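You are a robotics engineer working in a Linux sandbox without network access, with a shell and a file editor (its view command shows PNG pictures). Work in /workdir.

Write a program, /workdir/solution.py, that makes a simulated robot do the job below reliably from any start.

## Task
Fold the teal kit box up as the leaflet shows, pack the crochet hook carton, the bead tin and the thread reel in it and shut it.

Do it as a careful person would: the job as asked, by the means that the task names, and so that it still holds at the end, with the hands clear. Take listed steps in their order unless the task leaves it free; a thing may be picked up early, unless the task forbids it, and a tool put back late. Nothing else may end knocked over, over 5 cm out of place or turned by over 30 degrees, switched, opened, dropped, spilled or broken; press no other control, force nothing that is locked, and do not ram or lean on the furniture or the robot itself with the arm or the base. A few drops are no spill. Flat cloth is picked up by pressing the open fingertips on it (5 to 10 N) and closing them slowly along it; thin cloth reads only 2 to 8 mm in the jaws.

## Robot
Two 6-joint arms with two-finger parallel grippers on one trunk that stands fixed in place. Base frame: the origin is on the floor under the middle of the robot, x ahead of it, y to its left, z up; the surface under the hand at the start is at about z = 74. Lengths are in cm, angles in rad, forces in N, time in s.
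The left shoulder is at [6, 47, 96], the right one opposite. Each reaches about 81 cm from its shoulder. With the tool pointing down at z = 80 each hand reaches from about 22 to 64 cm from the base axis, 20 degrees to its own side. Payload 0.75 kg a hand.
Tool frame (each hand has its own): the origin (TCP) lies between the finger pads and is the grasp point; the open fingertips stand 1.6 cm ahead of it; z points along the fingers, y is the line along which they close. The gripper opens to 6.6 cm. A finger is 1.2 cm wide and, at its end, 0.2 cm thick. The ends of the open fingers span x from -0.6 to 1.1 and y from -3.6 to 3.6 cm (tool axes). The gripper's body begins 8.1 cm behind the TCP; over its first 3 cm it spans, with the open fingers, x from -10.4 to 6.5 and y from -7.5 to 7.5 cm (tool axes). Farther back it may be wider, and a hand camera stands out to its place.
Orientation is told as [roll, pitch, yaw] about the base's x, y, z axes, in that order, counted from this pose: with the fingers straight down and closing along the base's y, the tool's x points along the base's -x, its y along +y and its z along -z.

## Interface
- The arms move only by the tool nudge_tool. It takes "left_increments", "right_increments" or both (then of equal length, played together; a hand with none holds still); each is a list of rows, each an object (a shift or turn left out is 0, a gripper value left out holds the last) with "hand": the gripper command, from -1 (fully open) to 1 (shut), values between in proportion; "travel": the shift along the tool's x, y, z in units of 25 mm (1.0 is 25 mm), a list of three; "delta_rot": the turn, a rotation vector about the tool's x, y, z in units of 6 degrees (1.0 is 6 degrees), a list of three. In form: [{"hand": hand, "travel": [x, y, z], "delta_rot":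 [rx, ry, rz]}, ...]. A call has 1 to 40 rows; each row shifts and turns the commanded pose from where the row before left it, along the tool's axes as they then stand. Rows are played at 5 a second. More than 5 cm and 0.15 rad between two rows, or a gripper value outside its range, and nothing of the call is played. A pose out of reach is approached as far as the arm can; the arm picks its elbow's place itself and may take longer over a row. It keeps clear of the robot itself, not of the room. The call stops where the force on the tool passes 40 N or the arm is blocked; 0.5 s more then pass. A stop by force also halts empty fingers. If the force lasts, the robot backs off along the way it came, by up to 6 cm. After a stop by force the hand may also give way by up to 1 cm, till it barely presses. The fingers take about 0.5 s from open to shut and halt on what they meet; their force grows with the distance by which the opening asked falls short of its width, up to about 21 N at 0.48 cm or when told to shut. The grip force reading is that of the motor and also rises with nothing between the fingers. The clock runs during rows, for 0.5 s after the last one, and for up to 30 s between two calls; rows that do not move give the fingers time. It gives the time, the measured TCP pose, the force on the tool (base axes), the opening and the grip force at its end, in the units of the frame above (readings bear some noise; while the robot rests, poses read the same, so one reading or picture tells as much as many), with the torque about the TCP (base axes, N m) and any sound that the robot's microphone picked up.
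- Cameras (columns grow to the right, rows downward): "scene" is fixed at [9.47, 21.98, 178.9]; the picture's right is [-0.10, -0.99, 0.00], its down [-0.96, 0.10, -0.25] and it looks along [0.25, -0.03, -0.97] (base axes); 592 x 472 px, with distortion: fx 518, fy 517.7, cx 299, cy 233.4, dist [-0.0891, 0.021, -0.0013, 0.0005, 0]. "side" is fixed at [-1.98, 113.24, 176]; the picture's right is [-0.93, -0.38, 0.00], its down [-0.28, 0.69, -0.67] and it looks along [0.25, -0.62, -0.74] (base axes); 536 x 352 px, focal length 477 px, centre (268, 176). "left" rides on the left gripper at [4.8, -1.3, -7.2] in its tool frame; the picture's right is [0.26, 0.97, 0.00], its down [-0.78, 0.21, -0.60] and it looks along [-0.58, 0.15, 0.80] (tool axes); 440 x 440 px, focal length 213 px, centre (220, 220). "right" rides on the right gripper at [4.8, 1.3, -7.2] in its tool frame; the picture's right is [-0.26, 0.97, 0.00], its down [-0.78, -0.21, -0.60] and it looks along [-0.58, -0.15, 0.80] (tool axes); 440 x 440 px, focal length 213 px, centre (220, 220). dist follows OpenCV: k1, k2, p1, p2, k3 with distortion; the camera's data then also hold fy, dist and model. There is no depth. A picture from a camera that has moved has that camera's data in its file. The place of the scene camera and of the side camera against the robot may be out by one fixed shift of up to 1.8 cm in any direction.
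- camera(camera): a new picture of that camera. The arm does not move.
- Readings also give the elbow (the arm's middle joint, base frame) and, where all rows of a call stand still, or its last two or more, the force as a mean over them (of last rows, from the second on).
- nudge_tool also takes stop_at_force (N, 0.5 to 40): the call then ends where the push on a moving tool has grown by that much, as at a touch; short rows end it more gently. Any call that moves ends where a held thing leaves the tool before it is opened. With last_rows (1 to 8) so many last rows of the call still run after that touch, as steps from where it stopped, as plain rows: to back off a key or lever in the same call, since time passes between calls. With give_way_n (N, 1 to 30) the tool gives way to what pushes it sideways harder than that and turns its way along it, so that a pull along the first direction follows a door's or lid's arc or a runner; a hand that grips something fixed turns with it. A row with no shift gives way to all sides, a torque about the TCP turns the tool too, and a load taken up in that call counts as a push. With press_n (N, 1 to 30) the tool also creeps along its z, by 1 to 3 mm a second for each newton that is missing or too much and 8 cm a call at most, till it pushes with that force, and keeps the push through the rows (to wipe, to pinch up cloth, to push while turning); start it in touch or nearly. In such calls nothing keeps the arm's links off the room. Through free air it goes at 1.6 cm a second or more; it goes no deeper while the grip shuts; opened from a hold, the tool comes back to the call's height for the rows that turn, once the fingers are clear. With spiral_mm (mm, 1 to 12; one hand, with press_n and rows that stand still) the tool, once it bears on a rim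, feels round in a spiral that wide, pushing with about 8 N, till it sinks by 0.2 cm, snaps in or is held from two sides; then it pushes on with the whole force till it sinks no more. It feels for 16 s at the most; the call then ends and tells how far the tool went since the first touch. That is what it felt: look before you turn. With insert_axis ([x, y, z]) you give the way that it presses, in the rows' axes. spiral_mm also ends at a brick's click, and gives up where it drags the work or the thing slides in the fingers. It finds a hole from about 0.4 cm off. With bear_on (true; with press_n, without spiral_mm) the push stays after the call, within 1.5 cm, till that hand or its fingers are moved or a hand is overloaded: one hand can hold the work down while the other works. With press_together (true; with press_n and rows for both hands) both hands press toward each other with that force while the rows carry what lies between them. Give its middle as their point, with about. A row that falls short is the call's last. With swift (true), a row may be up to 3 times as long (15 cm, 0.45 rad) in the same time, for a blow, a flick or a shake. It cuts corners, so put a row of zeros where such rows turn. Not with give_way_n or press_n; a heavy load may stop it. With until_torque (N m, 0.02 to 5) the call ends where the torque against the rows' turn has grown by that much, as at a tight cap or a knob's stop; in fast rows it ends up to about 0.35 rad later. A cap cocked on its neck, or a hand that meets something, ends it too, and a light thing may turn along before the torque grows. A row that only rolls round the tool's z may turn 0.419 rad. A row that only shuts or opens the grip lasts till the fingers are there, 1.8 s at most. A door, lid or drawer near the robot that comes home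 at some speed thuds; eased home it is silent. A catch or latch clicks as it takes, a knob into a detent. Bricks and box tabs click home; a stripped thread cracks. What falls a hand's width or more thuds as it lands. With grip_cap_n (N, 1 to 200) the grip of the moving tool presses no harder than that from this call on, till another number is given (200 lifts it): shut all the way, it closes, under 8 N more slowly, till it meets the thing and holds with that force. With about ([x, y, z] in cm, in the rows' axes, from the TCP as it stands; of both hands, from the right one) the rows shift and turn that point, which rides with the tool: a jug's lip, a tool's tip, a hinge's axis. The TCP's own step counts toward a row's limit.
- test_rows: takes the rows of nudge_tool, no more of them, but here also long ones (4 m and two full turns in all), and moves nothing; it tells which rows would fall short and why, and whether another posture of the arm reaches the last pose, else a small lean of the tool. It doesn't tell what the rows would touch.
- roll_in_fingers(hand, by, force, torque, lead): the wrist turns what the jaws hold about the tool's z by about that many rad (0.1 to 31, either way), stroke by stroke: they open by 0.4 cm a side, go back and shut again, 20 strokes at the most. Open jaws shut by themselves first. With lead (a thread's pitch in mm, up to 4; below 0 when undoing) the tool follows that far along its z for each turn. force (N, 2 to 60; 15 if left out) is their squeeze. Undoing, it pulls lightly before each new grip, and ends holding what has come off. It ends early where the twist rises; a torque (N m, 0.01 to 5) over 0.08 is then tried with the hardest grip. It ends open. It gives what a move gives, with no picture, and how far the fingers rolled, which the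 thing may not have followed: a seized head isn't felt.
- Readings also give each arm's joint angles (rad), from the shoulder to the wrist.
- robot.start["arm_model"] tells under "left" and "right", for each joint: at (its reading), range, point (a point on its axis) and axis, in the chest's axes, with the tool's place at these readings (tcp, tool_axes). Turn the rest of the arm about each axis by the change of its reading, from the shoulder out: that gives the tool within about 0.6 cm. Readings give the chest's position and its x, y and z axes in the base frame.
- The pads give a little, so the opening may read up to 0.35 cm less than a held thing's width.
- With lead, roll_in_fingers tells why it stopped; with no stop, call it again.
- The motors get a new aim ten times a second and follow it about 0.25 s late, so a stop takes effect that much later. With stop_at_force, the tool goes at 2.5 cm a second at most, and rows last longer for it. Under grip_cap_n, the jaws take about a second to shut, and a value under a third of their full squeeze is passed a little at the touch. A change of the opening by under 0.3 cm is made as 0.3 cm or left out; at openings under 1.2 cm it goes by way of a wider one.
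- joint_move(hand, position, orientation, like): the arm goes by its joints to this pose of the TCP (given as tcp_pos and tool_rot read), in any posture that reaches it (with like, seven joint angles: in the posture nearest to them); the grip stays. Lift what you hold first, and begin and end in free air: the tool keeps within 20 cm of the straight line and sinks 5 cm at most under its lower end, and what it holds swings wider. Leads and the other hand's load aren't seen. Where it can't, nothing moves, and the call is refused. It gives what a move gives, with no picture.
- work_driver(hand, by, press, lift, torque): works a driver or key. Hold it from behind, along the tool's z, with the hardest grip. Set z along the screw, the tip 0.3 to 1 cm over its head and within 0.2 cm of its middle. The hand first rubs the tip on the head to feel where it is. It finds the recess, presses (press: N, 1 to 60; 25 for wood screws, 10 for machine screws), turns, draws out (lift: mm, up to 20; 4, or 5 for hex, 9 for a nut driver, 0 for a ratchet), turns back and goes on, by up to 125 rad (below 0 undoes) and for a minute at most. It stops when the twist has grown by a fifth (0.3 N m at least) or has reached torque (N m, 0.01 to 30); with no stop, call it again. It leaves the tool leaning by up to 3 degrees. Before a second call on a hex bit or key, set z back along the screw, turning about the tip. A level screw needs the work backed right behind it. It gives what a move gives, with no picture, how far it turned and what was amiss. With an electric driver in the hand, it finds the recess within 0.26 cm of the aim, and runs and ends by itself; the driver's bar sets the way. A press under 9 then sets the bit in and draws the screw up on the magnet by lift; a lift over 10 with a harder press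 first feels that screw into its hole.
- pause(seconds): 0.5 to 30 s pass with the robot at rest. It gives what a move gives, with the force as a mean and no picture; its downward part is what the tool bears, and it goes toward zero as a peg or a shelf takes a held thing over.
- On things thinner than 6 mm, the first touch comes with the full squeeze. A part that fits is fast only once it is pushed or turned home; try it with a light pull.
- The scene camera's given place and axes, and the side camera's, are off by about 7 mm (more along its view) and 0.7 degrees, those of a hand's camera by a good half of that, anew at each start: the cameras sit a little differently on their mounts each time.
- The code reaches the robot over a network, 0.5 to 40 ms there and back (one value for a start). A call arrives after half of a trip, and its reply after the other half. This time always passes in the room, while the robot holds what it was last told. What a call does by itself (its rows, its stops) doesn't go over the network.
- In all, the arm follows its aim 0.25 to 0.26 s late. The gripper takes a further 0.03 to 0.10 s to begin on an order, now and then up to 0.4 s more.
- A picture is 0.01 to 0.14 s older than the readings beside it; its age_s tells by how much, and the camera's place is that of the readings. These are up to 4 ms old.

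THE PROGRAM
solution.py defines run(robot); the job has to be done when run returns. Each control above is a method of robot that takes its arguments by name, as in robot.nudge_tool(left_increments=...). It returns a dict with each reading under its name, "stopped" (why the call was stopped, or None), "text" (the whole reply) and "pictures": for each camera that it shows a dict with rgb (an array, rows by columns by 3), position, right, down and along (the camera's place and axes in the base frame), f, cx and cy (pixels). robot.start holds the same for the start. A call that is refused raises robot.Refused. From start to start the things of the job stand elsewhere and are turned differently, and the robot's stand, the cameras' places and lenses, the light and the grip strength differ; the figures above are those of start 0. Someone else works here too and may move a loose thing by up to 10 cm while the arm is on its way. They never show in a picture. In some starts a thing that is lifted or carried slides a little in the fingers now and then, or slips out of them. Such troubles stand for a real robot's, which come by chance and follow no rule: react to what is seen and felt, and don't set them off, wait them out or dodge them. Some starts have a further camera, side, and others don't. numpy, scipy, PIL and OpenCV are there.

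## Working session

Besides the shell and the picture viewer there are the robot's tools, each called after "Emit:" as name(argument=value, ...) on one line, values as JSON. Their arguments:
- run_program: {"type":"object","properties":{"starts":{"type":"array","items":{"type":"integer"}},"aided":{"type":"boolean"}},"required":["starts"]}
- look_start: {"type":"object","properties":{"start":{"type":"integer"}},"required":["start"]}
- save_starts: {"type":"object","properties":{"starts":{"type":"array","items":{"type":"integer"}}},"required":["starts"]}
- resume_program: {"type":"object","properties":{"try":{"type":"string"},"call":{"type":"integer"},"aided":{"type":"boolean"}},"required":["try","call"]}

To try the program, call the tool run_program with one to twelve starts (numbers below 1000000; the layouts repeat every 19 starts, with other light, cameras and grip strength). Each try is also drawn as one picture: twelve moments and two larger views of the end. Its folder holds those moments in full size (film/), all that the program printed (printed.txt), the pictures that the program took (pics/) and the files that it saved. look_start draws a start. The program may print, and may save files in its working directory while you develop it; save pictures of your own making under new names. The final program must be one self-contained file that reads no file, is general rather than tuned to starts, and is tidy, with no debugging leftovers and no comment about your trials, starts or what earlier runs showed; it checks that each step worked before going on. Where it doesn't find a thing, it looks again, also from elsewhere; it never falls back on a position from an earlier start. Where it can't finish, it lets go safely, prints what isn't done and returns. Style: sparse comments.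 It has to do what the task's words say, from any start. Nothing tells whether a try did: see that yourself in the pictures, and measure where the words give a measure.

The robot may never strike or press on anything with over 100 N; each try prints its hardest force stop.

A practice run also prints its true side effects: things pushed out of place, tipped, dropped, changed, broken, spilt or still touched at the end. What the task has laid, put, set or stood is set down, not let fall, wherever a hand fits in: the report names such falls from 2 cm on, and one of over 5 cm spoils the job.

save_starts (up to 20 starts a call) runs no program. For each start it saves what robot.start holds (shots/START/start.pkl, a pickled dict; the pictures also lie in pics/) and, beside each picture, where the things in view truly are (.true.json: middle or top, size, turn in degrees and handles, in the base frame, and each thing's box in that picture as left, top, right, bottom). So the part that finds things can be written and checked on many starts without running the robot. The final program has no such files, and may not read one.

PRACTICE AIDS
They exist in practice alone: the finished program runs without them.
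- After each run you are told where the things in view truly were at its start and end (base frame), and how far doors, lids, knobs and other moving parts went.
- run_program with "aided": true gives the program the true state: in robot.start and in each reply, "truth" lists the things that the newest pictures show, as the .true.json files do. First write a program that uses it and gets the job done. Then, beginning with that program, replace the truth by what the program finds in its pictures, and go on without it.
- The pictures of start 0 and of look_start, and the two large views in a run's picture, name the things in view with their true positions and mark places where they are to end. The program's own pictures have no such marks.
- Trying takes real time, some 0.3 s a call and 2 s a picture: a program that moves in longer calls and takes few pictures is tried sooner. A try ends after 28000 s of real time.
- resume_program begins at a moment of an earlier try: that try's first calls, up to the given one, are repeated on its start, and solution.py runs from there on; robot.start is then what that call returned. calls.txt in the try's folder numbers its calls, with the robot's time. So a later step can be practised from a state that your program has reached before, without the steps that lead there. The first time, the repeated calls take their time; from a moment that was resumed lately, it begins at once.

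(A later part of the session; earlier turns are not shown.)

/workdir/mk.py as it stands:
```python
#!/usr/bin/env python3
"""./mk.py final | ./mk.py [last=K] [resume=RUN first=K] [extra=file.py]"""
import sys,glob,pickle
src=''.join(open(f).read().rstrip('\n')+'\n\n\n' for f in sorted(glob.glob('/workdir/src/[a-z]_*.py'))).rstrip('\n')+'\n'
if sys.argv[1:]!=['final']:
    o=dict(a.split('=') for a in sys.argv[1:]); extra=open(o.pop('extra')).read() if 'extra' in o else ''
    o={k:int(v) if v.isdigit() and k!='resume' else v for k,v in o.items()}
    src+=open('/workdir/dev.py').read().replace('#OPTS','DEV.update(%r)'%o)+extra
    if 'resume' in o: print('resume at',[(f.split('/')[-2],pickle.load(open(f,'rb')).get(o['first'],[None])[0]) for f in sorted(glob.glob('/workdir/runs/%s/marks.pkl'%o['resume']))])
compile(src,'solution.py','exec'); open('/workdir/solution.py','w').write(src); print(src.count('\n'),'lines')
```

```bash
cd /workdir && cat src/e_hands.py src/h_job.py
```

```text
# ---------------------------------------------------------------- moving the arms

def tool_axes(angles):
    return Rotation.from_euler('xyz', angles).as_matrix() @ np.diag([-1.0, 1, -1])


def pieces(start, end, step, turn):
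    return int(np.ceil(max(1e-3, np.linalg.norm(end.p - start.p) / step, np.linalg.norm(end.force - start.force) / 4,
                           np.degrees(np.linalg.norm(turn_of(start.R.T @ end.R))) / turn) - 1e-6))


def blend(start, end, share):
    return Way(start.p + (end.p - start.p) * share, start.R @ turned(turn_of(start.R.T @ end.R) * share),
               start.gap if end.gap is None else end.gap, start.force + (end.force - start.force) * share)


def in_steps(starts, ways, step, turn):
    """Cuts the hands' ways into equally many short steps."""
    paths = {hand: [starts[hand]] for hand in ways}
    for k in range(max(map(len, ways.values()))):
        legs = {hand: (paths[hand][-1], way[min(k, len(way) - 1)]) for hand, way in ways.items()}
        n = max(pieces(*leg, step, turn) for leg in legs.values())
        for hand, leg in legs.items():
            paths[hand] += [blend(*leg, (i + 1) / n) for i in range(n)]
    return {hand: path[1:] for hand, path in paths.items()}


def row(start, end):
    values = {'travel': (start.R.T @ (end.p - start.p) / 2.5).tolist(),
              'delta_rot': (np.degrees(turn_of(start.R.T @ end.R)) / 6).tolist()}
    return values if end.gap is None else {**values, 'hand': float(np.clip(1 - 2 * end.gap / OPEN, -1, 1))}


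def raised(hand, way, height):
    """The waypoint lifted to a height over the table and drawn in to where the arm reaches."""
    p = vec(*way.p[:2], max(way.p[2], TABLE + height))
    while np.linalg.norm(p - TOOL * way.R[:, 2] - SHOULDER[hand]) > 58:
        p = p + .5 * unit((SHOULDER[hand] - p + TOOL * way.R[:, 2]) * FLAT)
    return Way(p, way.R, way.gap)


def swing(hand, start, end):
    """A straight way on which the wrist turns joint by joint, so never through a limit."""
    first, last = inverse(hand, start.p, start.R), inverse(hand, end.p, end.R)
    if first is None or last is None:
        raise Setback(f'a place is beyond the {hand} arm')
    shares = np.linspace(0, 1, int(np.abs(last - first).max() / .3) + 2)[1:-1]
    way = [Way(start.p + (end.p - start.p) * k, forward(hand, first + (last - first) * k)[1], end.gap) for k in shares]
    return [raised(hand, pose, 0) for pose in way] + [end]


def arm_balls(pose, elbow, hand):
    """Balls that cover an arm, as (centre, radius)."""
    gripper = [(.3, y, z, r) for y, z, r in ((-3.6, .3, 1.8), (0, 0, 2), (3.6, .3, 1.8), (-4, -3.5, 2.9), (0, -4, 3), (4, -3.5, 2.9),
                                           (-5.8, -8, 3.3), (0, -8.5, 5), (5.8, -8, 3.3), (0, -13, 5.2), (0, -17, 5.2))]
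    balls = [(pose.p + pose.R @ ball[:3], ball[3]) for ball in gripper + [(-7.5, 0, -11.5, 4.5), (5, 0, -8, 3.2)]]
    links = np.vstack([np.linspace(pose.p - TOOL * pose.R[:, 2], elbow, 8), np.linspace(elbow, SHOULDER[hand], 6)])
    return balls + list(zip(links, np.linspace(5, 8, len(links))))


class Hands:
    """Moves the hands through true poses, allowing for the joints' offsets, friction and give."""

    def __init__(self, robot, tracker):
        self.robot, self.tracker, self.reading = robot, tracker, robot.start
        self.command, self.aim, self.load, self.lag = {}, {}, {}, {}
        self.pressing, self.clear, self.heard = {}, {}, ''
        for hand in SHOULDER:
            self.resync(hand)

    def read(self, hand):
        return Way(vec(*self.reading[hand + '_tcp_pos']), tool_axes(self.reading[hand + '_tool_rot']))

    def joints(self, hand):
        return inverse(hand, *self.read(hand)[:2])

    def pose(self, hand):
        return Way(*forward(hand, self.joints(hand) + self.tracker.offsets(hand)))

    def tip(self, hand, y=0.0, x=.25):
        pose = self.pose(hand)
        return pose.p + pose.R @ vec(x, y, 1.6)

    def gap(self, hand):
        return self.reading[hand + '_finger_gap']

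    def resync(self, hand):
        self.command[hand], self.aim[hand] = self.read(hand), self.pose(hand)
        self.load[hand], self.lag[hand] = self.joints(hand), np.zeros(6)

    def trim(self, hand):
        """Corrects the record of the command, which every stop upsets, by where the free hand has come to rest."""
        pose, aim, command = self.pose(hand), self.aim[hand], self.command[hand]
        self.command[hand] = Way(command.p + pose.p - aim.p, pose.R @ aim.R.T @ command.R)

    def commanded(self, hand, way):
        """The pose to command next so that the hand arrives at a waypoint."""
        q = inverse(hand, way.p, way.R)
        if q is None or q[1] > 1.23 or not .1 < q[4] < 2.2 or abs(q[5]) > 3.05:
            raise Setback(f'a place is beyond the {hand} arm')
        q = q - self.tracker.offsets(hand)
        load = q + wind_up(hand, q, way.force)
        self.lag[hand] = np.clip(self.lag[hand] - 8 * wrap(load - self.load[hand]), *friction_band(q))
        self.load[hand] = load
        return Way(*forward(hand, load - self.lag[hand]), way.gap)

    def play(self, paths, options):
        """Plays the steps. Returns the number of the step at which the robot stopped, or None."""
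        rows, owners, commands = {hand: [] for hand in paths}, [], dict(self.command)
        for k in range(len(next(iter(paths.values())))):
            aims = {hand: [self.commanded(hand, path[k])] for hand, path in paths.items()}
            for hand, steps in in_steps(commands, aims, 4.9, 8.3).items():
                rows[hand] += [row(a, b) for a, b in zip([commands[hand]] + steps, steps)]
                commands[hand] = steps[-1]._replace(gap=None)
            owners += [k] * len(steps)
        for first in range(0, len(owners), 40):
            calls = {hand + '_increments': its[first:first + 40] for hand, its in rows.items()}
            self.reading = self.robot.nudge_tool(**calls, **options)
            text = self.reading['text']
            self.heard += ' '.join(re.findall(r'heard: (.*)', text))
            stop = re.search(r'stopped in row (\d+)', text) or re.search(r'out of reach.*?row (\d+)', text)
            if stop or self.reading['stopped']:
                for hand in SHOULDER if self.reading['stopped'] else paths:
                    self.resync(hand)
                return owners[min(first + int(stop[1] if stop else 1), len(owners)) - 1]
        self.command = commands
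        self.aim.update({hand: path[-1]._replace(gap=None) for hand, path in paths.items()})
        return None

    def go(self, ways, step=2.0, turn=4.6, cap=None, tries=3):
        """Moves each hand along its way, and takes the way up again after a stop. Returns whether it got to the end."""
        options = {} if cap is None else {'grip_cap_n': cap}
        for hand, way in ways.items():
            self.pressing.pop(hand, None)
            if way[-1].force.any():
                self.pressing[hand] = way[-1]
        for _ in range(tries):
            slack = {hand: [way] for hand, way in self.pressing.items() if not self.aim[hand].force.any()}
            paths = in_steps(self.aim, {**slack, **ways}, step, turn)
            stop = self.play(paths, options)
            if stop is None:
                return True
            ways, options = {hand: paths[hand][stop:] for hand in ways}, {}
        return False

    def move(self, hand, *way, **options):
        return self.go({hand: way}, **options)

    def approach(self, hand, *way, cap=None, tries=2):
        """Moves quickly through free air."""
        if not self.move(hand, *way, way[-1], step=4, turn=7.4, cap=cap, tries=tries):
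            raise Setback(f'the {hand} arm was held up')
        self.trim(hand)

    def travel(self, hand, *way, height=8):
        """Goes to a way's start over the top of everything on the table, and then along it."""
        height = max(height, self.tracker.height() + 4.5)
        start, end = raised(hand, self.aim[hand], height), raised(hand, way[0], height)
        self.approach(hand, start, *swing(hand, start, end), *way, cap=200)

    def park(self, hand, pose):
        if pieces(self.aim[hand], pose, 2.5, 8) > 1 or self.gap(hand) < OPEN - .5:
            self.travel(hand, pose, height=14)

    def stow(self, hand):
        p = SHOULDER[hand] * (0, .95, 0) + vec(29, 0, 98)
        self.park(hand, Way(p, leaning(hand, p, 0), OPEN))

    def picture(self, camera):
        data = self.robot.camera(camera=camera)['pictures'][camera]
        picture = Picture(camera, data, self.joints(camera) if camera in SHOULDER else None)
        for hand in SHOULDER:
            if hand != camera:
                picture.hide(arm_balls(self.pose(hand), vec(*self.reading[hand + '_elbow']), hand))
            elif self.gap(hand) > OPEN - .5:
                picture.known *= self.clear.get(hand, 1)
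        return picture


class Crease:
    """A fold line as one hand works on it. Places are (out, h): across the line and up from the table."""

    def __init__(self, hand, origin, outward, pitch=0, sign=None):
        self.hand, self.origin, self.outward, self.pitch = hand, origin, outward, pitch
        along = cross(UP, outward)
        self.along = along * np.sign(along @ (SHOULDER[hand] - origin))
        self.sign = sign or np.sign(cross(UP, origin - SHOULDER[hand]) @ outward)
        self.corner = .25 if not pitch else .8 if self.axes(0)[2, 0] < 0 else -.3

    def axes(self, roll):
        """Tool axes with the jaws across the line and the hand rolled inward."""
        body = cos(self.pitch) * (UP * cos(roll) - self.outward * sin(roll)) + sin(self.pitch) * self.along
        return frame(-body, self.sign * (self.outward * cos(roll) + UP * sin(roll)))

    def middle(self, place, roll, gap=None, force=(0, 0), y=0.0):
        return tip_at(self.origin + self.outward * place[0] + UP * place[1], self.axes(roll), gap,
                      self.outward * force[0] + UP * force[1], self.sign * y, self.corner)

    def inner(self, place, roll, span, force=(0, 0), squeeze=0.0):
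        return self.middle(place, roll, span - squeeze, force, -span / 2)

    def outer(self, place, roll, span):
        return self.middle(place, roll, span, y=span / 2)

    def tip(self, hands, side):
        """Where the inner (-1) or the outer (1) fingertip is."""
        offset = hands.tip(self.hand, side * self.sign * hands.gap(self.hand) / 2, self.corner) - self.origin
        return vec(offset @ self.outward, offset[2])

    def roll(self, hands):
        return np.degrees(np.arcsin(self.sign * hands.pose(self.hand).R[2, 1]))
# ---------------------------------------------------------------- the job

PACKED = {'tin': (-3.8, -2), 'reel': (3.8, -2.2), 'carton': (0, 3.5)}


class Job(Folder):
    def make_room(self):
        self.clear_way(FOLDING_PLACE)

    def fold_sides(self):
        box = self.box
        if max(box['near side'], box['far side']) < 10 and (box['x'] > 42.5 or self.crease('near side').pitch > 10):
            self.watch()
            self.drag_blank(FOLDING_PLACE + (2, 0))
        for name in sorted(('near side', 'far side'), reverse=box.point(-8.6, 1)[0] > 30):
            self.fold_flap(name, 86, FOLDING_PLACE)

    def crease_inner_wall(self):
        self.fold_flap('inner', 20.5, FOLDING_PLACE)

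    def make_room_in_front(self):
        self.clear_way(PACKING_PLACE)

    def fold_wings(self):
        self.fold_flap('far wing', 89.5, PACKING_PLACE, 1.4)
        # farther out, so that the press on the near wing falls on the table and the hand clears the robot
        place = PACKING_PLACE + (2.6, 0)
        self.slide_box(place, 1)
        self.fold_flap('near wing', 89.5, place, 1.4)

    def fold_lid_flap(self):
        self.fold_flap('flap', 76, PACKING_PLACE)

    def place_of(self, name):
        return Spot(self.box.point(*PACKED[name])[:2], self.box['yaw'])

    def is_packed(self, name):
        """Whether a thing lies in its place, clear of where the flap and the wings come down."""
        spot, place = self.things[name], self.place_of(name)
        off = np.abs((spot.xy - place.xy) @ about(UP, place.heading)[:2, :2])
        if name == 'carton':
            return (off < (.7, 1.3)).all() and abs(sin(spot.heading - place.heading)) < .18
        return (off < 1.2).all()

    def put_in(self, name):
        if self.reach('right', self.things[name].xy) > 61 and self.grip('right', name, self.place_of(name))[0] < -1.5:
            spot = self.spot_at_hand(name, WORKING_ROOM[1:2], self.others(name))
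            if spot:
                self.carry('right', name, spot)
        self.carry('right', name, self.place_of(name), in_box=True)

    def pack(self):
        for _ in range(10):
            self.hands.stow('left')
            self.box.jostle(.5, 1.5)
            self.inspect('right', 0, 0)
            unseen = set(PACKED) - self.note_things(self.hands.picture('right'), PACKED, .2)
            for name in filter(self.is_packed, unseen):
                self.look_closely('right', name)
            loose = [name for name in PACKED if not self.is_packed(name)]
            if not loose:
                return
            try:
                self.put_in(loose[0])
            except Setback:
                self.let_go()
        raise Setback('the things are not all in the box')

    STEPS = (('find the blank', Bench.calibrate), ('make room', make_room), ('fold the sides', fold_sides),
             ('crease the inner wall', crease_inner_wall), ('make room in front', make_room_in_front),
             ('fold the front ears', Folder.fold_front_ears), ('lock the front wall', Folder.fold_front),
             ('fold the back ears', Folder.fold_back_ears), ('fold the wings', fold_wings), ('fold the flap', fold_lid_flap),
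             ('raise the back wall', Folder.crease_back), ('pack the things', pack), ('shut the lid', Folder.shut))

    def let_go(self):
        """Opens both hands where they are and lifts them clear."""
        hands = self.hands
        hands.pressing.clear()
        for hand in SHOULDER:
            try:
                here = hands.pose(hand)._replace(gap=min(OPEN, hands.gap(hand) + 1.5))
                hands.move(hand, here, here, raised(hand, here, 10), cap=200)
            except (Setback, hands.robot.Refused):
                hands.resync(hand)

    def attempt(self, step):
        for tries_left in range(4, -1, -1):
            try:
                return step(self)
            except (Setback, self.hands.robot.Refused) as trouble:
                if not tries_left:
                    raise Failure(trouble)
                self.let_go()

    def work(self, first=0):
        for n, (_, step) in list(enumerate(self.STEPS))[first:]:
            try:
                self.attempt(step)
            except Failure as trouble:
                print(f'Stopped, as {trouble}. Not done: {", ".join(name for name, _ in self.STEPS[n:])}.')
                self.let_go()
                break
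        try:
            self.stow_both()
        except (Setback, self.hands.robot.Refused) as trouble:
            print(f'The hands are not stowed: {trouble}.')


def run(robot):
    Job(robot).work()
```

```bash
cd /workdir && cat src/f_bench.py
```

```text
# ---------------------------------------------------------------- finding and moving things on the bench

FOLDING_PLACE, PACKING_PLACE = vec(39.5, 19), vec(38.5, -1.5)
WORKING_ROOM = [PACKING_PLACE + np.array([(u0, v0), (u1, v0), (u1, 20), (u0, 20)])
                for u0, u1, v0 in ((-9, 9, -20), (-11, 12, -9), (1.5, 7.5, -32))]
END = {-1: 'near', 1: 'far'}


def glide(box, goal):
    """The box's centre and turn along a slide that ends square at the goal."""
    start = vec(box['x'], box['y'])
    return [(vec(*start + (goal - start) * k, TABLE), about(UP, box['yaw'] * (1 - k))) for k in np.linspace(0, 1, 7)]


def footprints(box, poses):
    """For each panel, its corners over the table in all of the box's poses."""
    return [np.vstack([points @ R.T + centre for centre, R in poses])[:, :2] for points in box.corners()]


def survey_poses(hand, box, count=7):
    """Poses that show the blank from many sides, the most upright one first."""
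    random, poses = np.random.RandomState(1), []
    for _ in range(6000):
        tip = vec(*random.uniform((30, box['y'] - 24, TABLE + 9), (46, box['y'] + 22, TABLE + 16)))
        pose = tip_at(tip, leaning(hand, tip, *random.uniform((0, -170, -110), (50, 170, 110))), OPEN)
        sight = unit(box.point(0, 0) - pose.p - pose.R @ vec(4.8, 0, -7.2))
        in_view = sight @ pose.R @ vec(-.5, 0, .87) > .87 and sight[2] < -.5
        if in_view and 28 < (pose.p - 9 * pose.R[:, 2])[0] < 45 and margin(hand, [pose]) > .8:
            poses.append(pose)
            if len(poses) == 80:
                break
    if len(poses) < count:
        raise Failure(f'the {hand} hand cannot get a view of the blank')
    joints = np.array([inverse(hand, pose.p, pose.R) for pose in poses]) * (2, 2, 2, 1, 1.5, .5)
    chosen = [int(np.argmin([pose.R[2, 2] + .1 * abs(q[5]) for pose, q in zip(poses, joints)]))]
    while len(chosen) < count:
        chosen.append(int(np.linalg.norm(joints[:, None] - joints[chosen], axis=2).min(1).argmax()))
    return [poses[k] for k in chosen]


def viewpoints(hand, spot, distance):
    for lean, spin, bearing in ((5, 0, 0), (20, 70, -40), (20, -70, 40), (25, 0, 0), (35, 60, 20), (35, -60, -20), (45, 0, 0)):
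        R = leaning(hand, spot, lean, spin, bearing)
        pose = tip_at(spot - distance * R[:, 2], R, OPEN)
        if margin(hand, [pose]) > 0 and pose.p[0] > 25:
            yield pose


class Bench:
    """Keeps track of the box and the things, and moves them about."""

    def __init__(self, robot):
        self.box = Tracker()
        self.hands = Hands(robot, self.box)
        self.things = {}
        for hand in SHOULDER:
            data, pose = robot.start['pictures'][hand], self.hands.read(hand)
            axes = np.array([data['right'], data['down'], data['along']])
            self.box.mounts[hand] = pose.R.T @ (data['position'] - pose.p), axes @ pose.R

    def stow_both(self):
        for hand in SHOULDER:
            self.hands.stow(hand)

    def calibrate(self):
        """Finds the flat blank and learns from many views of it how each arm and camera errs."""
        box, hands = self.box, self.hands
        self.stow_both()
        box.restart(FOLDING_PLACE)
        scene = hands.picture('scene')
        box.search(scene, range(-80, 81, 4))
        if not box.observe(scene):
            raise Setback('the flat blank cannot be seen')
        for hand in SHOULDER:
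            pictures = []
            for pose in survey_poses(hand, box):
                hands.travel(hand, pose, height=14)
                pictures.append(hands.picture(hand))
            hands.stow(hand)
            box.fit_fingertips(hand, pictures)
            fingers = np.uint8(np.median([picture.known for picture in pictures], 0) < .5)
            hands.clear[hand] = np.float32(1 - fingers)
            for picture in pictures:
                picture.known *= hands.clear[hand]
            if sum(box.observe(picture) for picture in pictures) < len(pictures) - 1:
                raise Setback('the views of the blank do not agree')
        for camera in ('scene', *SHOULDER):
            box.settle(camera)

    def watch(self, y=None):
        """Posts the right hand in front of the box, clear of the left, for its camera to look on."""
        point = vec(38, (self.box['y'] if y is None else y) - 35, TABLE + 16)
        poses = [tip_at(point, about(UP, 90) @ frame(vec(sin(lean), 0, -cos(lean)), vec(0, 1, 0)), OPEN) for lean in (50, 40, 30)]
        self.hands.park('right', next((pose for pose in poses if margin('right', [pose]) > 0), poses[-1]))

    def look(self, *hands, guesses=()):
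        """Measures the box with the scene camera and these hands' cameras, from where they are.

        Each guess gives angles and spreads for some folds; the one that fits best holds.
        """
        box, pictures = self.box, [self.hands.picture(camera) for camera in ('scene', *hands)]
        for picture in pictures:
            picture.hide([(vec(*xy, TABLE + 1), KINDS[name].width / 2 + .5)
                          for name, spot in self.things.items() for xy in spine(name, spot)])
        for doubtful in (False, True):
            fits = []
            for guess in guesses or [{}]:
                box.guess(guess)
                trial = deepcopy(box)
                if doubtful:
                    trial.doubt()
                if trial.observe(*pictures):
                    fits.append(trial)
            if fits:
                best = min(fits, key=lambda fit: fit.cost)
                box.state, box.P = best.state, best.P
                return True
        return False

    def inspect(self, hand, u, v, *others, folds=(), guesses=()):
        """Measures the box from over (u, v) till the folds are known; looks for it afresh if it has moved."""
        box = self.box
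        for _ in range(2):
            for pose in list(viewpoints(hand, box.point(u, v, 2), max(18, box.height() + 3)))[:3]:
                self.hands.travel(hand, pose)
                if self.look(hand, *others, guesses=guesses) and all(box.spread(name) < 4.5 for name in folds):
                    return
            self.stow_both()
            box.search(self.hands.picture('scene'), range(-40, 41, 4))
            self.look(guesses=guesses)
        raise Setback('the box does not look as it should')

    def check(self, hands, u, v, *folds, guesses=()):
        """Measures the box after it was handled, and moves the first of the hands for that only if need be."""
        self.box.jostle()
        seen = self.look(*hands, guesses=guesses)
        if not seen or any(self.box.spread(name) > 4 for name in folds):
            self.inspect(hands[0], u, v, *hands[1:], folds=folds, guesses=() if seen else guesses)

    def let_up(self, hand, by=8):
        touch = self.hands.aim[hand]._replace(force=np.zeros(3))
        self.hands.move(hand, touch, shifted(touch, by * UP))

    def drag_blank(self, goal):
        """Draws the flat blank to a place under both fingertips."""
        box, hands = self.box, self.hands
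        point = box.point(-1, 4, CARD)
        touch = tip_at(point, leaning('left', point, 12), OPEN)
        pressing = touch._replace(force=-14 * UP)
        hands.travel('left', shifted(touch, 1.2 * UP))
        hands.move('left', touch, pressing, shifted(pressing, vec(*goal, TABLE) - box.point(0, 0)), step=1)
        self.let_up('left')
        box.guess({'x': (goal[0], 3), 'y': (goal[1], 3), 'yaw': (box['yaw'], 6)})
        self.check(('left', 'right'), 0, 0)

    def slide_box(self, goal, within=.8):
        """Takes the box by a standing side, slides it to a place and squares it."""
        box, hands = self.box, self.hands
        end = -1 if box['near side'] > 60 else 1
        for _ in range(4):
            if np.linalg.norm((box['x'], box['y']) - goal) < within and abs(box['yaw']) < 3 * within:
                return
            self.watch(min(box['y'], goal[1]))

            def way(pitch):
                return [Crease('left', centre + R @ vec(8.6 * end, 4, 0), R @ vec(end, 0, 0), pitch, sign).middle((0, 3.5), 0)
                        for centre, R in glide(box, goal)]

            sign = Crease('left', box.point(8.6 * end, 4), box.direction(end, 0)).sign
            path = way(next((pitch for pitch in (0, 10, 20) if margin('left', way(pitch)) > 0), 30))
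            pinch = shifted(path[0], box.direction(4.4 * end * cos(box[END[end] + ' side']), 0, -.2))
            hands.travel('left', shifted(pinch, 3.7 * UP)._replace(gap=4))
            hands.move('left', pinch)
            hands.move('left', pinch._replace(gap=0))
            hands.move('left', *path, step=1.5, turn=3.5)
            free = path[-1]._replace(gap=OPEN)
            hands.move('left', free, free, free, shifted(free, 6 * UP))
            box.guess({'x': (goal[0], 1.5), 'y': (goal[1], 1.5), 'yaw': (0, 5)})
            box.loosen(END[end] + ' side', 3)
            self.check(('left', 'right'), 0, 3)
        raise Setback('the box does not slide to its place')

    def note_things(self, picture, names=KINDS, misfit=.3):
        """Takes down where a picture shows the things. Returns the names of those it shows."""
        shown = set()
        for name in names:
            before = self.things[name].xy if name in self.things else PACKING_PLACE
            seen = [(m + np.linalg.norm(spot.xy - before) / 150, spot)
                    for m, spot in sightings(name, picture, self.box.eye(picture)) if m < misfit]
            if seen:
                self.things[name] = min(seen, key=lambda sighting: sighting[0])[1]
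                shown.add(name)
        return shown

    def find_things(self, names=KINDS):
        """Looks over the table, from more places if need be, till all the things named are seen."""
        self.stow_both()
        missing = set(names) - self.note_things(self.hands.picture('scene'), names, .35)
        for hand, x, y in (('right', 42, -12), ('right', 50, -24), ('right', 34, -26), ('right', 38, 2), ('left', 46, 8)):
            for pose in list(viewpoints(hand, vec(x, y, TABLE), 24))[:bool(missing)]:
                self.hands.stow('left' if hand == 'right' else 'right')
                self.hands.travel(hand, pose, height=16)
                missing -= self.note_things(self.hands.picture(hand), missing)
        if missing:
            raise Setback(f'the {" and the ".join(missing)} cannot be seen')

    def look_closely(self, hand, name):
        for attempt in range(2):
            for pose in list(viewpoints(hand, vec(*self.things[name].xy, TABLE + 1), 12))[:3]:
                before = self.things[name].xy
                self.hands.travel(hand, pose)
                if self.note_things(self.hands.picture(hand), [name], .2):
                    if np.linalg.norm(self.things[name].xy - before) < 4:
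                        return
                    break
            else:
                self.find_things([name])
        raise Setback(f'the {name} cannot be seen from close by')

    def others(self, name):
        return [(other, spot) for other, spot in self.things.items() if other != name]

    def grip(self, hand, name, there):
        return grips(hand, name, self.things[name], there, Relief(self.box, self.others(name)))

    def carry(self, hand, name, there, in_box=False):
        """Takes a thing where it is seen to be and sets it down at a spot."""
        hands, width = self.hands, KINDS[name].width
        hands.stow('left' if hand == 'right' else 'right')
        self.look_closely(hand, name)
        here = self.things[name]
        score, taking, setting = self.grip(hand, name, there)
        if score < -5:
            raise Setback(f'the {hand} hand cannot take the {name}')
        over = 7.2 if self.box['near side'] > 20 and (in_box or here.xy[1] > self.box['y'] - 15) else 3.5
        grasp = tip_at(vec(*here.xy, TABLE + .55), taking, min(OPEN, width + 2))
        hands.travel(hand, shifted(grasp, 3 * UP))
        hands.move(hand, grasp, step=1)
        hands.move(hand, grasp._replace(gap=0), cap=12)
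        grasp = grasp._replace(gap=None)
        put = tip_at(vec(*there.xy, hands.tip(hand)[2] + CARD * in_box - .1), setting)
        lifted, above = shifted(grasp, over * UP), shifted(put, over * UP)
        held = abs(hands.gap(hand) - width + .1) < .45
        held = held and hands.move(hand, lifted, *swing(hand, lifted, above), *[shifted(put, 2.5 * UP)] * 2, turn=7, tries=1)
        if held and hands.gap(hand) > width - .7:
            hands.trim(hand)
            hands.move(hand, put, step=.8)
            self.things[name] = there
        else:
            held = False
        end = hands.aim[hand]._replace(gap=min(OPEN, max(hands.gap(hand), width) + 1))
        hands.move(hand, end, cap=200)
        hands.move(hand, shifted(end, max(0, TABLE + 9 - end.p[2]) * UP), step=1.5)
        if not held:
            raise Setback(f'the {name} did not stay in the grip')

    def free_spot(self, name, areas, others, cost):
        """The cheapest spot on the table that is clear of the areas and of the other things, or None."""
        plan, radius = Plan(), KINDS[name].width / 2
        distances, options = plan.distances(areas), []
        for xy in Plan((34, -28), (59, 0), 1).xy.reshape(-1, 2):
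            for heading in (0, 90) if name == 'carton' else (0,):
                points = spine(name, Spot(xy, heading))
                if (points > (33.5, -28.5)).all() and (points[:, 0] < np.where(points[:, 1] < -14, 58.5, 52)).all():
                    space = min(distances[tuple(plan.cells(points).T)].min() - 1,
                                *[room(points, *other) - 3 for other in others], 9) - radius
                    options.append((cost(xy) - 30 * min(space - .5, 0), space, Spot(xy, heading)))
        _, space, spot = min(options, key=lambda option: option[0])
        return spot if space > -.5 else None

    def spot_at_hand(self, name, areas, others):
        here = self.things[name].xy
        return self.free_spot(name, areas, others, lambda xy: np.linalg.norm(xy - here) + 5 * max(self.reach('right', xy) - 57, 0))

    def clear_way(self, goal):
        """Sets aside what lies where the box is to slide, where the hands are to work, or too far for the right hand."""
        box, plan = self.box, Plan()
        poses = glide(box, goal)
        areas = footprints(box, poses) + WORKING_ROOM
        if box['near side'] < 10:
            areas += footprints(box, [(centre, poses[0][1]) for centre, _ in poses])
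        distances, wanted = plan.distances(areas), {}

        def claims(name):
            return [(other, spot) for other, spot in wanted.items() if other != name and spot]

        def in_way(name, farthest):
            points = spine(name, self.things[name])
            space = min([distances[tuple(plan.cells(points).T)].min() - .3] + [room(points, *claim) - 3 for claim in claims(name)])
            return space < KINDS[name].width / 2 or self.reach('right', self.things[name].xy) > farthest

        self.find_things()
        for name in ('carton', 'tin', 'reel') * 4:
            others = self.others(name) + claims(name)
            if self.reach('right', self.things[name].xy) > 66.5:
                spot = self.free_spot(name, footprints(box, poses[:1]), others,
                                      lambda xy: max(self.reach(hand, xy) for hand in SHOULDER))
                if spot:
                    self.carry('left', name, spot)
            spot = in_way(name, 61) and self.spot_at_hand(name, areas, others)
            if spot:
                self.carry('right', name, spot)
                wanted.pop(name, None)
            elif not wanted and in_way(name, 66.5):
                wanted[name] = self.spot_at_hand(name, areas, [])
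        if any(in_way(name, 66.5) for name in KINDS):
            raise Setback('there is no room to set the things aside')

    @staticmethod
    def reach(hand, xy):
        return np.linalg.norm(xy - SHOULDER[hand][:2])
```

```bash
cd /workdir && cat src/g_fold.py
```

```text
# ---------------------------------------------------------------- folding

# A point of the crease, the way the flap lies from it, its length, and how far inside a finger may stand.
Flap = namedtuple('Flap', 'u v outward length depth')
FLAPS = {'near side': Flap(-8.6, 1, (-1, 0), 5.4, 4.3), 'far side': Flap(8.6, 2, (1, 0), 5.4, 4.3),
         'near wing': Flap(-8.25, 23.5, (-1, 0), 4.75, 3.8), 'far wing': Flap(8.25, 23.5, (1, 0), 4.75, 3.8),
         'inner': Flap(-2, -14.1, (0, -1), 5.5, 4.3), 'flap': Flap(0, 30.1, (0, 1), 4.65, 3.8)}


def on_front(wall, bend, along):
    """A place on the inner wall, seen from the front crease, for given angles of the front and the inner wall."""
    return (vec(0, .075) + 5.41 * polar(wall) + .49 * polar(wall + bend / 2) + along * polar(wall + bend)
            + .075 * polar(wall + bend - 90))


def on_lid(wall, lid, along, off=0.0, flap=0.0, down=0.0):
    """A place (v, h) on the lid or, down from its end, on its flap."""
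    return (vec(8.45, .075) + 5.4 * polar(wall) + along * polar(wall + lid) + off * polar(wall + lid - 90)
            + down * polar(wall + lid + flap))


class Folder(Bench):
    """Creases the card. It springs back by about 40 %, so every fold is overbent and then measured."""

    def angle(self, name):
        return self.box[name] + (self.box['top'] if name == 'inner' else 0)

    def crease(self, name):
        flap = FLAPS[name]

        def reach(crease):
            return margin('left', [crease.inner((-d, 0), roll, span) for d, span in ((.5, OPEN), (4.5, 1))
                                   for roll in range(-3, 46, 3)])

        creases = [Crease('left', self.box.point(flap.u, flap.v), self.box.direction(*flap.outward), pitch)
                   for pitch in (0, 10, 15, 20, 25, 30, 35)]
        return next((crease for crease in creases if reach(crease) > 0), max(creases, key=reach))

    def land(self, crease, depth, roll, over, force):
        """Stands the inner fingertip on the card, depth inside the crease. Returns where it is aimed."""
        hands, place = self.hands, vec(-depth, CARD)
        hands.travel('left', crease.inner(place + (0, over + 1.5), roll, OPEN), crease.inner(place + (0, over), roll, OPEN))
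        touch = place + (0, .2 * (roll < 0))
        hands.move('left', crease.inner(touch + (0, .5), roll, OPEN), crease.inner(touch, roll, OPEN),
                   crease.inner(touch, roll, OPEN, force), step=1)
        return place

    def skim(self, crease, place, roll, force):
        """Rolls the hand till the outer fingertip, which stood on the table, only just clears it."""
        hands = self.hands
        table = max(crease.tip(hands, 1)[1], crease.tip(hands, -1)[1] - .25)
        roll += max(0, -2 - crease.roll(hands))
        for n in range(10):
            clearance = crease.tip(hands, 1)[1] - table
            if n and .008 < clearance < .05:
                break
            roll += .4 if clearance <= .008 else -max(.25, 6 * clearance)
            hands.move('left', crease.inner(place, roll, OPEN, force))
        return roll

    def squeeze(self, crease, place, roll, force, least, cap):
        hands = self.hands
        while hands.gap('left') > least + .3:
            gap = max(least, hands.gap('left') - 1.5)
            spans = np.linspace(hands.gap('left'), gap, 5)[1:]
            hands.move('left', *[crease.inner(place, roll, span, force) for span in spans], cap=cap)
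            if hands.gap('left') > gap + .3:
                break

    def let_spring(self, crease, place, roll, force):
        gap = self.hands.gap('left')
        way = [crease.inner(place, roll + (2 - roll) * k * k, min(OPEN, gap + (OPEN - gap) * 1.3 * k), force * (1 - k))
               for k in np.linspace(0, 1, 10)[1:]]
        self.hands.move('left', *way, crease.inner(place + (0, 7), 2, OPEN), step=3, turn=7.4, cap=200)

    def lever_up(self, name):
        """Takes the flap between a fingertip inside the crease and one at its edge, and rolls the hand inward."""
        hands, flap, crease, rest = self.hands, FLAPS[name], self.crease(name), max(0, self.angle(name))
        flat = rest < 10
        force, pinch = (vec(0, -24), 10) if flat else (vec(0, -17), 7)
        depth = min(OPEN - flap.length * cos(rest) - (.55 if rest < 30 else .7), flap.depth)
        roll = -3 if flat else .5
        place = self.land(crease, depth, roll, flap.length * sin(rest) + 1.2, force)
        if flat:
            roll = self.skim(crease, place, roll, force)
        if rest < 20:
            span, force = flap.length * cos(rest) + depth, force - (1, 0)
            hands.move('left', *[crease.inner(place, roll, s, force, s - span + .8) for s in ((OPEN + span) / 2, span)], cap=pinch)
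        else:
            self.squeeze(crease, place, roll, force, depth + .4, 8)
        gap = hands.gap('left')
        edge_on = gap > depth + 1.2
        rolls = roll + vec(1.5, 3.5, 6, 9, 12, 16, 20, 25, 30, 35, 40, 45) if flat else np.linspace(roll, 45, 10)[1:]
        way = [crease.inner(place, r, gap if edge_on else depth * cos(r) + .4, force * (1 - r / 150), edge_on) for r in rolls]
        hands.move('left', *way, turn=7, cap=pinch if edge_on else 12)
        if not flat:
            self.squeeze(crease, place, rolls[-1], .7 * force, .3, 7 if edge_on else 14)
        self.let_spring(crease, place, rolls[-1], .7 * force)

    def overbend(self, name, gap):
        """Presses a standing flap nearly flat onto the inner finger and holds it there."""
        flap, crease, force = FLAPS[name], self.crease(name), vec(0, -16)
        depth = min(flap.depth, OPEN - flap.length * cos(self.angle(name)) - .95)
        place = self.land(crease, depth, 1, 6.2, force)
        way = [crease.inner(place, roll, depth * cos(roll) + .4, force) for roll in np.linspace(1, 42, 10)]
        way += [crease.inner(place, 42, span, .8 * force) for span in [*np.linspace(way[-1].gap, gap, 5)] + [gap] * 22]
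        self.hands.move('left', *way, turn=7)
        self.let_spring(crease, place, 42, .5 * force)

    def fold_flap(self, name, least, place, gap=1.6):
        """Works a flap up till it rests at the least angle or more. Each stroke drags the box, so it is put back."""
        box, flap = self.box, FLAPS[name]
        self.watch()
        self.check(('left', 'right'), .6 * flap.u, flap.v)
        for _ in range(16):
            if self.angle(name) >= least:
                return
            if max(box['near side'], box['far side']) > 60:
                self.slide_box(place, 2.6)
            rest = self.angle(name)
            if flap.depth + flap.length * cos(rest) < OPEN - .45:
                self.overbend(name, gap)
                gap = max(gap - .25, .6)
                box.expect(name, box[name] + 6, 12)
            else:
                self.lever_up(name)
                box.expect(name, box[name] + 15, 25)
            box.guess({ear: (box[ear] - 10, 12) for ear in FOLDS if PANELS[ear].parent == name and rest > 36})
            self.check(('left', 'right'), .6 * flap.u, flap.v, name)
        raise Setback(f'the {name} does not stay up')

    def hold_down(self, u, v, lean, spin=0, bearing=0):
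        point = self.box.point(u, v, CARD)
        touch = tip_at(point, leaning('left', point, lean, spin, bearing), 0, x=0)
        self.hands.travel('left', shifted(touch, 1.2 * UP))
        self.hands.move('left', touch, touch._replace(force=-18 * UP), step=.7)

    def twist_ear(self, end):
        """Pinches a front ear from above and turns it in, as far as the wrist allows."""
        box, hands, side, name = self.box, self.hands, END[end] + ' side', END[end] + ' front ear'
        outward, ahead, hinge = box.direction(end, 0), box.direction(0, -1), box.point(8.6 * end, -8.3, .08)

        def pose(wall, fold, flip, lean, gap=None):
            upward, inward = outward * cos(wall) + UP * sin(wall), UP * cos(wall) - outward * sin(wall)
            along = ahead * cos(fold) + inward * sin(fold)
            point = hinge + 3.5 * upward + 3.8 * along
            slant = np.tan(np.radians(lean)) * (along @ unit((SHOULDER['right'] - point) * FLAT))
            return tip_at(point, frame(-upward - slant * along, flip * cross(upward, along)), gap)

        def turn(last, *grip):
            # lifted at first, so that the ear's lower edge passes over the front wall's
            return [shifted(pose(85, fold, *grip), np.interp(fold, (30, 90), (.6, 0)) * UP) for fold in np.linspace(box[name], last, 14)]

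        def ease(plan):
            way = turn(*plan)
            joints = [inverse('right', p, R) for p, R, *_ in way]
            if margin('right', way) < -1.2 or np.abs(np.diff([q[5] for q in joints])).max() > 2:
                return -99
            return plan[0] / 30 + min(0, margin('right', way)) - .01 * plan[2] - .01 * max(abs(q[5]) for q in joints)

        plans = [(last, flip, lean) for last in (162, 90) if last > box[name] + 60 for flip in (1, -1) for lean in (0, 10, 20, 30)]
        last, *grip = plan = max(plans, key=ease)
        if ease(plan) < -50:
            raise Setback(f'the {name} is out of reach')
        astride, way, rest = pose(box[side], box[name], *grip, 4), turn(last, *grip), .58 * last - 6
        hands.travel('right', shifted(astride, 3.5 * UP))
        hands.move('right', astride)
        hands.move('right', astride._replace(gap=0))
        if hands.move('right', way[0], *way, *way[-1:] * 6, turn=7.4, tries=1):
            hands.move('right', *[pose(86, fold, *grip) for fold in np.linspace(last, rest + 7, 5)], pose(86, rest, *grip, 2.5), turn=7.4)
        free = hands.aim['right']._replace(gap=3)
        hands.move('right', free, free, shifted(free, 5 * UP), shifted(free, 9 * UP)._replace(gap=OPEN), step=3)

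    def fold_front_ears(self):
        box, hands = self.box, self.hands
        self.slide_box(PACKING_PLACE)
        for end in (-1, 1):
            name = END[end] + ' front ear'
            for _ in range(5):
                if box[name] > 76:
                    break
                if 'left' not in hands.pressing:
                    self.watch()
                    self.hold_down(0, 21, 20)
                    box.loosen(name, 6)
                    self.check(('right',), 0, -8, name)
                self.twist_ear(end)
                box.loosen(END[end] + ' side', 5)
                box.expect(name, 65, 35)
                self.check(('right',), 4 * end, -8, name)
            else:
                raise Setback(f'the {name} does not stay in')
        self.watch()
        if 'left' in hands.pressing:
            self.let_up('left')

    def crease_front(self):
        """Raises the front wall by the inner wall so that it keeps a bend and a finger fits under it."""
        box, hands, first, rest = self.box, self.hands, self.box['front'], self.angle('inner') + 4
        crease = Crease('right', box.point(0, -8.45), box.direction(0, -1))

        def at(wall, bend, gap=None):
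            return crease.middle(on_front(wall, bend, 3.8), np.clip(wall + bend - 90, -44, 15), gap)

        astride, low, high = at(first, rest, 3), max(rest, 44 - first), max(rest - 20, 32)
        hands.travel('right', shifted(astride, -3.5 * astride.R[:, 2]))
        hands.move('right', astride, step=1)
        hands.move('right', at(first, low, 0), cap=14)
        way = [at(*stage) for stage in np.linspace((first, low), (80, high), 9)]
        hands.move('right', *way, *way[-1:] * 6, at(62, high), at(44, high))
        free = at(44, high, 4)
        hands.move('right', free, free, shifted(free, -4.5 * free.R[:, 2]), cap=200)
        self.watch()
        box.guess({'front': (32, 14), 'inner': (high - box['top'], 12)})
        self.check(('right',), 0, -12, 'front')

    def roll_front_over(self, crease):
        """One finger raises the front wall while the other bends the inner wall over the ears and down."""
        box, hands, rest = self.box, self.hands, self.angle('inner')

        def astride(wall, bend, along, low):
            place = on_front(wall, bend, along) + (.15, .2)
            drop = min(place[1] - low, .76 * OPEN)
            across = max(.1 + low * cos(wall) / sin(wall) - place[0], .84 * drop)
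            return crease.inner(place, -np.degrees(np.arctan2(drop, across)), np.hypot(across, drop))

        risen = max(rest - 5, min(rest + 30, 100))
        way = [astride(*stage) for stage in np.linspace((box['front'], rest, 2.6, 2.3), (76, risen, 3.55, 3.5), 6)]
        way += [astride(wall, bend, 3.55, low) for wall, bend, low in ((78, 78, 3.8), (79, 95, 3.8), (81, 110, 3.8), (83, 125, 3.7),
                                                                       (86, 138, 3.2), (88, 150, 2.7)) if bend > risen]
        hands.travel('right', shifted(way[0], box.direction(0, -4, 2)), shifted(way[0], box.direction(0, -1.5, 1)))
        hands.move('right', *way, crease.outer((.15, 2), 0, 1.9), step=.7)
        hands.move('right', *[crease.outer((.1, 2), 0, span) for span in (1.4, .9, .6, .6)])
        hands.move('right', *[hands.aim['right']._replace(gap=0)] * 3, cap=12)

    def press_home(self):
        """Presses on top of the pinched wall and eases the pinch till the tabs click into their slots."""
        box, hands = self.box, self.hands
        fingers = unit(box.direction(.66, -.27, -1))
        top = tip_at(box.point(-6.1, -8.3, 5.85), frame(fingers, cross(fingers, cross(UP, fingers))), 0)
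        touch, before = hands.aim['left']._replace(force=np.zeros(3)), hands.pose('right')
        up, near = shifted(touch, box.direction(-5, 2, 7)), shifted(top, box.direction(-2, 3, 3))
        hands.move('left', touch, up, *swing('left', up, near), *[shifted(top, 2 * UP)] * 2, turn=7.4)
        hands.trim('left')
        after = hands.pose('right')
        top = top._replace(p=after.p + after.R @ before.R.T @ (top.p - before.p))
        hands.move('left', shifted(top, UP), top, step=.5)
        for force, pinch in ((14, 5), (19, 5), (23, 3), (5, 12), (19, 6), (23, 4)):
            hands.move('left', top._replace(force=-force * UP), tries=1)
            if 'click' not in hands.heard:
                hands.move('right', *[hands.aim['right']._replace(gap=0)] * 5, cap=pinch, tries=1)
            if 'click' in hands.heard:
                break
        hands.move('left', top, shifted(top, 1.5 * UP), shifted(top, box.direction(-4, 7, 4)))

    def fold_front(self):
        box, hands = self.box, self.hands
        self.slide_box(PACKING_PLACE, 1.5)
        self.watch()
        self.hold_down(-2, 6, 30, 180, -38)
        box.loosen('inner', 3)
        self.check(('right',), 0, -12)
        if box['front'] < 26:
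            self.crease_front()
        if box['front'] < 26:
            raise Setback('the front wall does not stay up')
        crease, hands.heard = Crease('right', box.point(4.5, -8.45), box.direction(0, -1)), ''
        self.roll_front_over(crease)
        if .4 < hands.gap('right') < .9:
            self.press_home()
        free = crease.outer((.4, crease.tip(hands, 1)[1]), 0, OPEN)
        hands.move('right', free, free, free, crease.outer((1, 9), 0, OPEN), step=1, cap=200)
        if 'left' in hands.pressing:
            self.let_up('left')
        hands.stow('left')
        self.watch()
        walls = [END[end] + part for end in END for part in (' side', ' front ear')]
        locked = {'front': (90, 1), 'top': (93, 1), 'inner': (87, 1), **{name: (90, 1) for name in walls}}
        sprung = {'front': (55, 25), 'top': (35, 15), 'inner': (75, 25), **{name: (88, 5) for name in walls}}
        self.check(('right',), 0, -5, 'front', guesses=[locked if 'click' in hands.heard else sprung])
        if box['front'] < 82 or self.angle('inner') < 160:
            raise Setback('the inner wall has not locked')
        box.guess(locked)

    def from_outside(self):
        return frame(self.box.direction(0, sin(58), -cos(58)), self.box.direction(-1, 0))

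    def bear_on_front(self):
        """Leans on the top of the front wall with the flanks of the right fingers."""
        box, R = self.box, self.from_outside()
        touch = Way(box.point(0, -8.2, 5.55) - R @ vec(1.35, 0, .2), R, 4)
        self.hands.travel('right', shifted(touch, box.direction(0, -.7, 2)))
        self.hands.move('right', shifted(touch, box.direction(0, -.7)), touch._replace(force=box.direction(0, 5, -14)), step=.5)

    def leave_front(self):
        touch = self.hands.aim['right']._replace(force=np.zeros(3))
        self.hands.move('right', touch, shifted(touch, .8 * UP), shifted(touch, self.box.direction(0, -4.5, 1.5)))

    def sweep_ear(self, end):
        """Pushes a back ear round with the shut fingers."""
        box, hands = self.box, self.hands
        R = leaning('left', box.point(6 * end, 8), 12)

        def at(fold, h=3.2):
            return tip_at(box.point(end * (8.6 - 4 * sin(fold)), 8.22 + 4 * cos(fold), h), R, 0)

        first = box[END[end] + ' back ear'] - 28
        hands.travel('left', at(first, 7))
        hands.move('left', *map(at, np.linspace(first, 147, 12)), *[at(147)] * 10, *map(at, np.linspace(147, 65, 5)), at(65, 8))

    def fold_back_ears(self):
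        box = self.box
        self.hands.stow('left')
        self.bear_on_front()
        box.jostle()
        for end in END:
            box.loosen(END[end] + ' back ear', 6)
        self.inspect('left', 0, 9)
        for end in (1, -1):
            name = END[end] + ' back ear'
            for _ in range(4):
                if box[name] > 80:
                    break
                self.sweep_ear(end)
                box.jostle()
                box.expect(name, 65, 35)
                self.inspect('left', 4 * end, 9, folds=[name])
            else:
                raise Setback(f'the {name} does not stay in')
        self.leave_front()

    def crease_back(self):
        """Raises the lid by its flap so that the back wall keeps a bend."""
        box, hands = self.box, self.hands
        self.slide_box(PACKING_PLACE, 2)
        hands.stow('left')
        self.bear_on_front()
        box.jostle()
        self.inspect('left', 0, 22)
        crease, first = Crease('left', box.point(0, 0), box.direction(0, 1), 20), box['back']

        def at(wall, gap=None):
            return crease.middle(on_lid(wall, box['lid'], 16.25, 0, box['flap'], 2.6), min(.8 * wall, 42), gap)

        hands.travel('left', shifted(at(first, 3.5), 4 * UP))
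        hands.move('left', at(first))
        hands.move('left', at(first, 0), cap=14)
        hands.move('left', *map(at, np.linspace(first, 65, 8)), *[at(65)] * 6, *map(at, np.linspace(65, 20, 4)))
        hands.move('left', at(20, 4), at(20, 4), shifted(at(20, 4), 6 * UP), cap=200)
        self.leave_front()
        box.jostle()
        box.guess({'back': (14, 8), 'lid': (4, 6), 'flap': (box['flap'], 5)})
        self.watch()
        self.inspect('left', 0, 20, 'right', folds=['back'])
        if box['back'] + .75 * box['lid'] < 10:
            raise Setback('the back wall does not stay up')

    def bring_lid_over(self):
        """Carries the lid over from behind. Returns whether its wings have entered the box."""
        box, hands = self.box, self.hands
        crease = Crease('left', box.point(0, 0), box.direction(0, 1))

        def behind(wall, lid, along, lean=55):
            return crease.middle(on_lid(wall, lid, along, .2), -lean, 0)

        if box['lid'] < 25:
            hands.travel('left', behind(5, 0, 21, 42))
            hands.move('left', behind(5, 0, 17, 42), behind(10, 0, 15.3, 44), behind(25, 0, 15.3, 48), behind(40, 8, 15),
                       behind(52, 18, 14.5), behind(65, 28, 13), behind(75, 32, 11.5), behind(84, 36, 10.5),
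                       behind(90, 43, 9.6), *[behind(90, 50, 9.3)] * 2, step=1.2)
        else:
            # a lid that is bent already must not be pushed before the wall stands
            way = [behind(wall, 0, -.7) for wall in np.linspace(box['back'], 90, 6)]
            hands.travel('left', shifted(way[0], box.direction(0, 9, 2)))
            hands.move('left', shifted(way[0], box.direction(0, 2)), *way, step=1)
            hands.move('left', *[crease.outer((8.6, 4.2), -roll, span) for roll, span in ((55, 3), (55, OPEN), (47, OPEN), (39, OPEN))], step=.5)
            hands.move('left', *[crease.inner(on_lid(90, 60, 6, .2), -39, span) for span in (5, 3, 1, 0)], behind(90, 58, 7))
        if np.linalg.norm(hands.pose('left').p - hands.aim['left'].p) > 1.1:
            return False
        return hands.move('left', self.on_top(56), self.on_top(58), step=.7, tries=1)

    def on_top(self, lid):
        """The shut left fingers on the lid, over the middle of the box."""
        crease = Crease('left', self.box.point(0, 0), self.box.direction(0, 1))
        return crease.middle((1, 5.55 + 7.45 * cos(lid) / sin(lid)), -55, 0)

    def tuck_flap(self):
        """Lowers the lid while the right fingertips steer its flap in behind the front wall."""
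        box, hands = self.box, self.hands

        def beside(lid, out, below):
            v, h = on_lid(90, lid, 16.25 + out, -below)
            return tip_at(box.point(0, v - .15, h), self.from_outside(), 4, x=-.3)

        hands.move('right', beside(65, 6, 5), beside(65, 5, 3.2))
        hands.move('left', self.on_top(65), step=.5)
        box.jostle(.7, 2)
        if not self.look('right', guesses=[{'back': (90, 2), 'lid': (65, 5), 'flap': (78, 6)}]) or box['back'] < 80:
            return
        hands.move('right', beside(65, 2, 3.2), beside(65, -1.5, 2.9), step=.7)
        stages = ((69, -1.5, 2.8), (72, -1.35, 2.7), (75, -1.1, 2.45), (78, -.8, 2.05), (80, -.5, 1.7))
        hands.go({'left': [self.on_top(stage[0]) for stage in stages], 'right': [beside(*stage) for stage in stages]})
        hands.move('right', beside(80, 2.8, 1), beside(70, 7, 1.2))
        hands.move('left', self.on_top(85), self.on_top(89), step=.5)

    def lower_lid(self):
        box, hands = self.box, self.hands
        if box['back'] < 80 or box['lid'] < 50:
            self.bear_on_front()
            box.jostle()
            self.inspect('left', 0, 15)
            entered = self.bring_lid_over()
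            self.leave_front()
        else:
            hands.travel('right', tip_at(box.point(0, -14, 8), self.from_outside(), 4))
            hands.travel('left', self.on_top(min(box['lid'], 63) - 10))
            entered = hands.move('left', self.on_top(60), step=.5)
        if entered:
            self.tuck_flap()
        hands.move('left', *[shifted(hands.aim['left'], box.direction(0, v, h)) for v, h in ((0, 1.5), (4, 10), (12, 12))])
        self.check_lid()

    def press_lid(self):
        point = self.box.point(0, -4.5, 5.15)
        touch = tip_at(point, leaning('left', point, 25), OPEN)
        self.hands.travel('left', shifted(touch, 3.5 * UP))
        self.hands.move('left', touch, *[touch._replace(force=-6 * UP)] * 3, step=.5)
        self.let_up('left', 5)
        self.check_lid()

    def check_lid(self):
        self.hands.stow('left')
        self.watch()
        self.check(('right',), 0, -4, guesses=[{'back': (88, 2), 'lid': (90, 6), 'flap': (86, 4)},
                                              {'back': (88, 3), 'lid': (64, 8), 'flap': (78, 8)},
                                              {'back': (16, 7), 'lid': (7, 7), 'flap': (78, 6)},
                                              {'back': (45, 12), 'lid': (36, 12), 'flap': (75, 8)}])

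    def shut(self):
        def ajar():
            return 180 - self.box['back'] - self.box['lid']

        self.check_lid()
        if ajar() > 14:
            self.lower_lid()
        if ajar() <= 14:
            self.press_lid()
        if ajar() > 7:
            raise Setback('the lid does not stay shut')
```

```bash
cd /workdir && ./mk.py
```

```text
1895 lines
```

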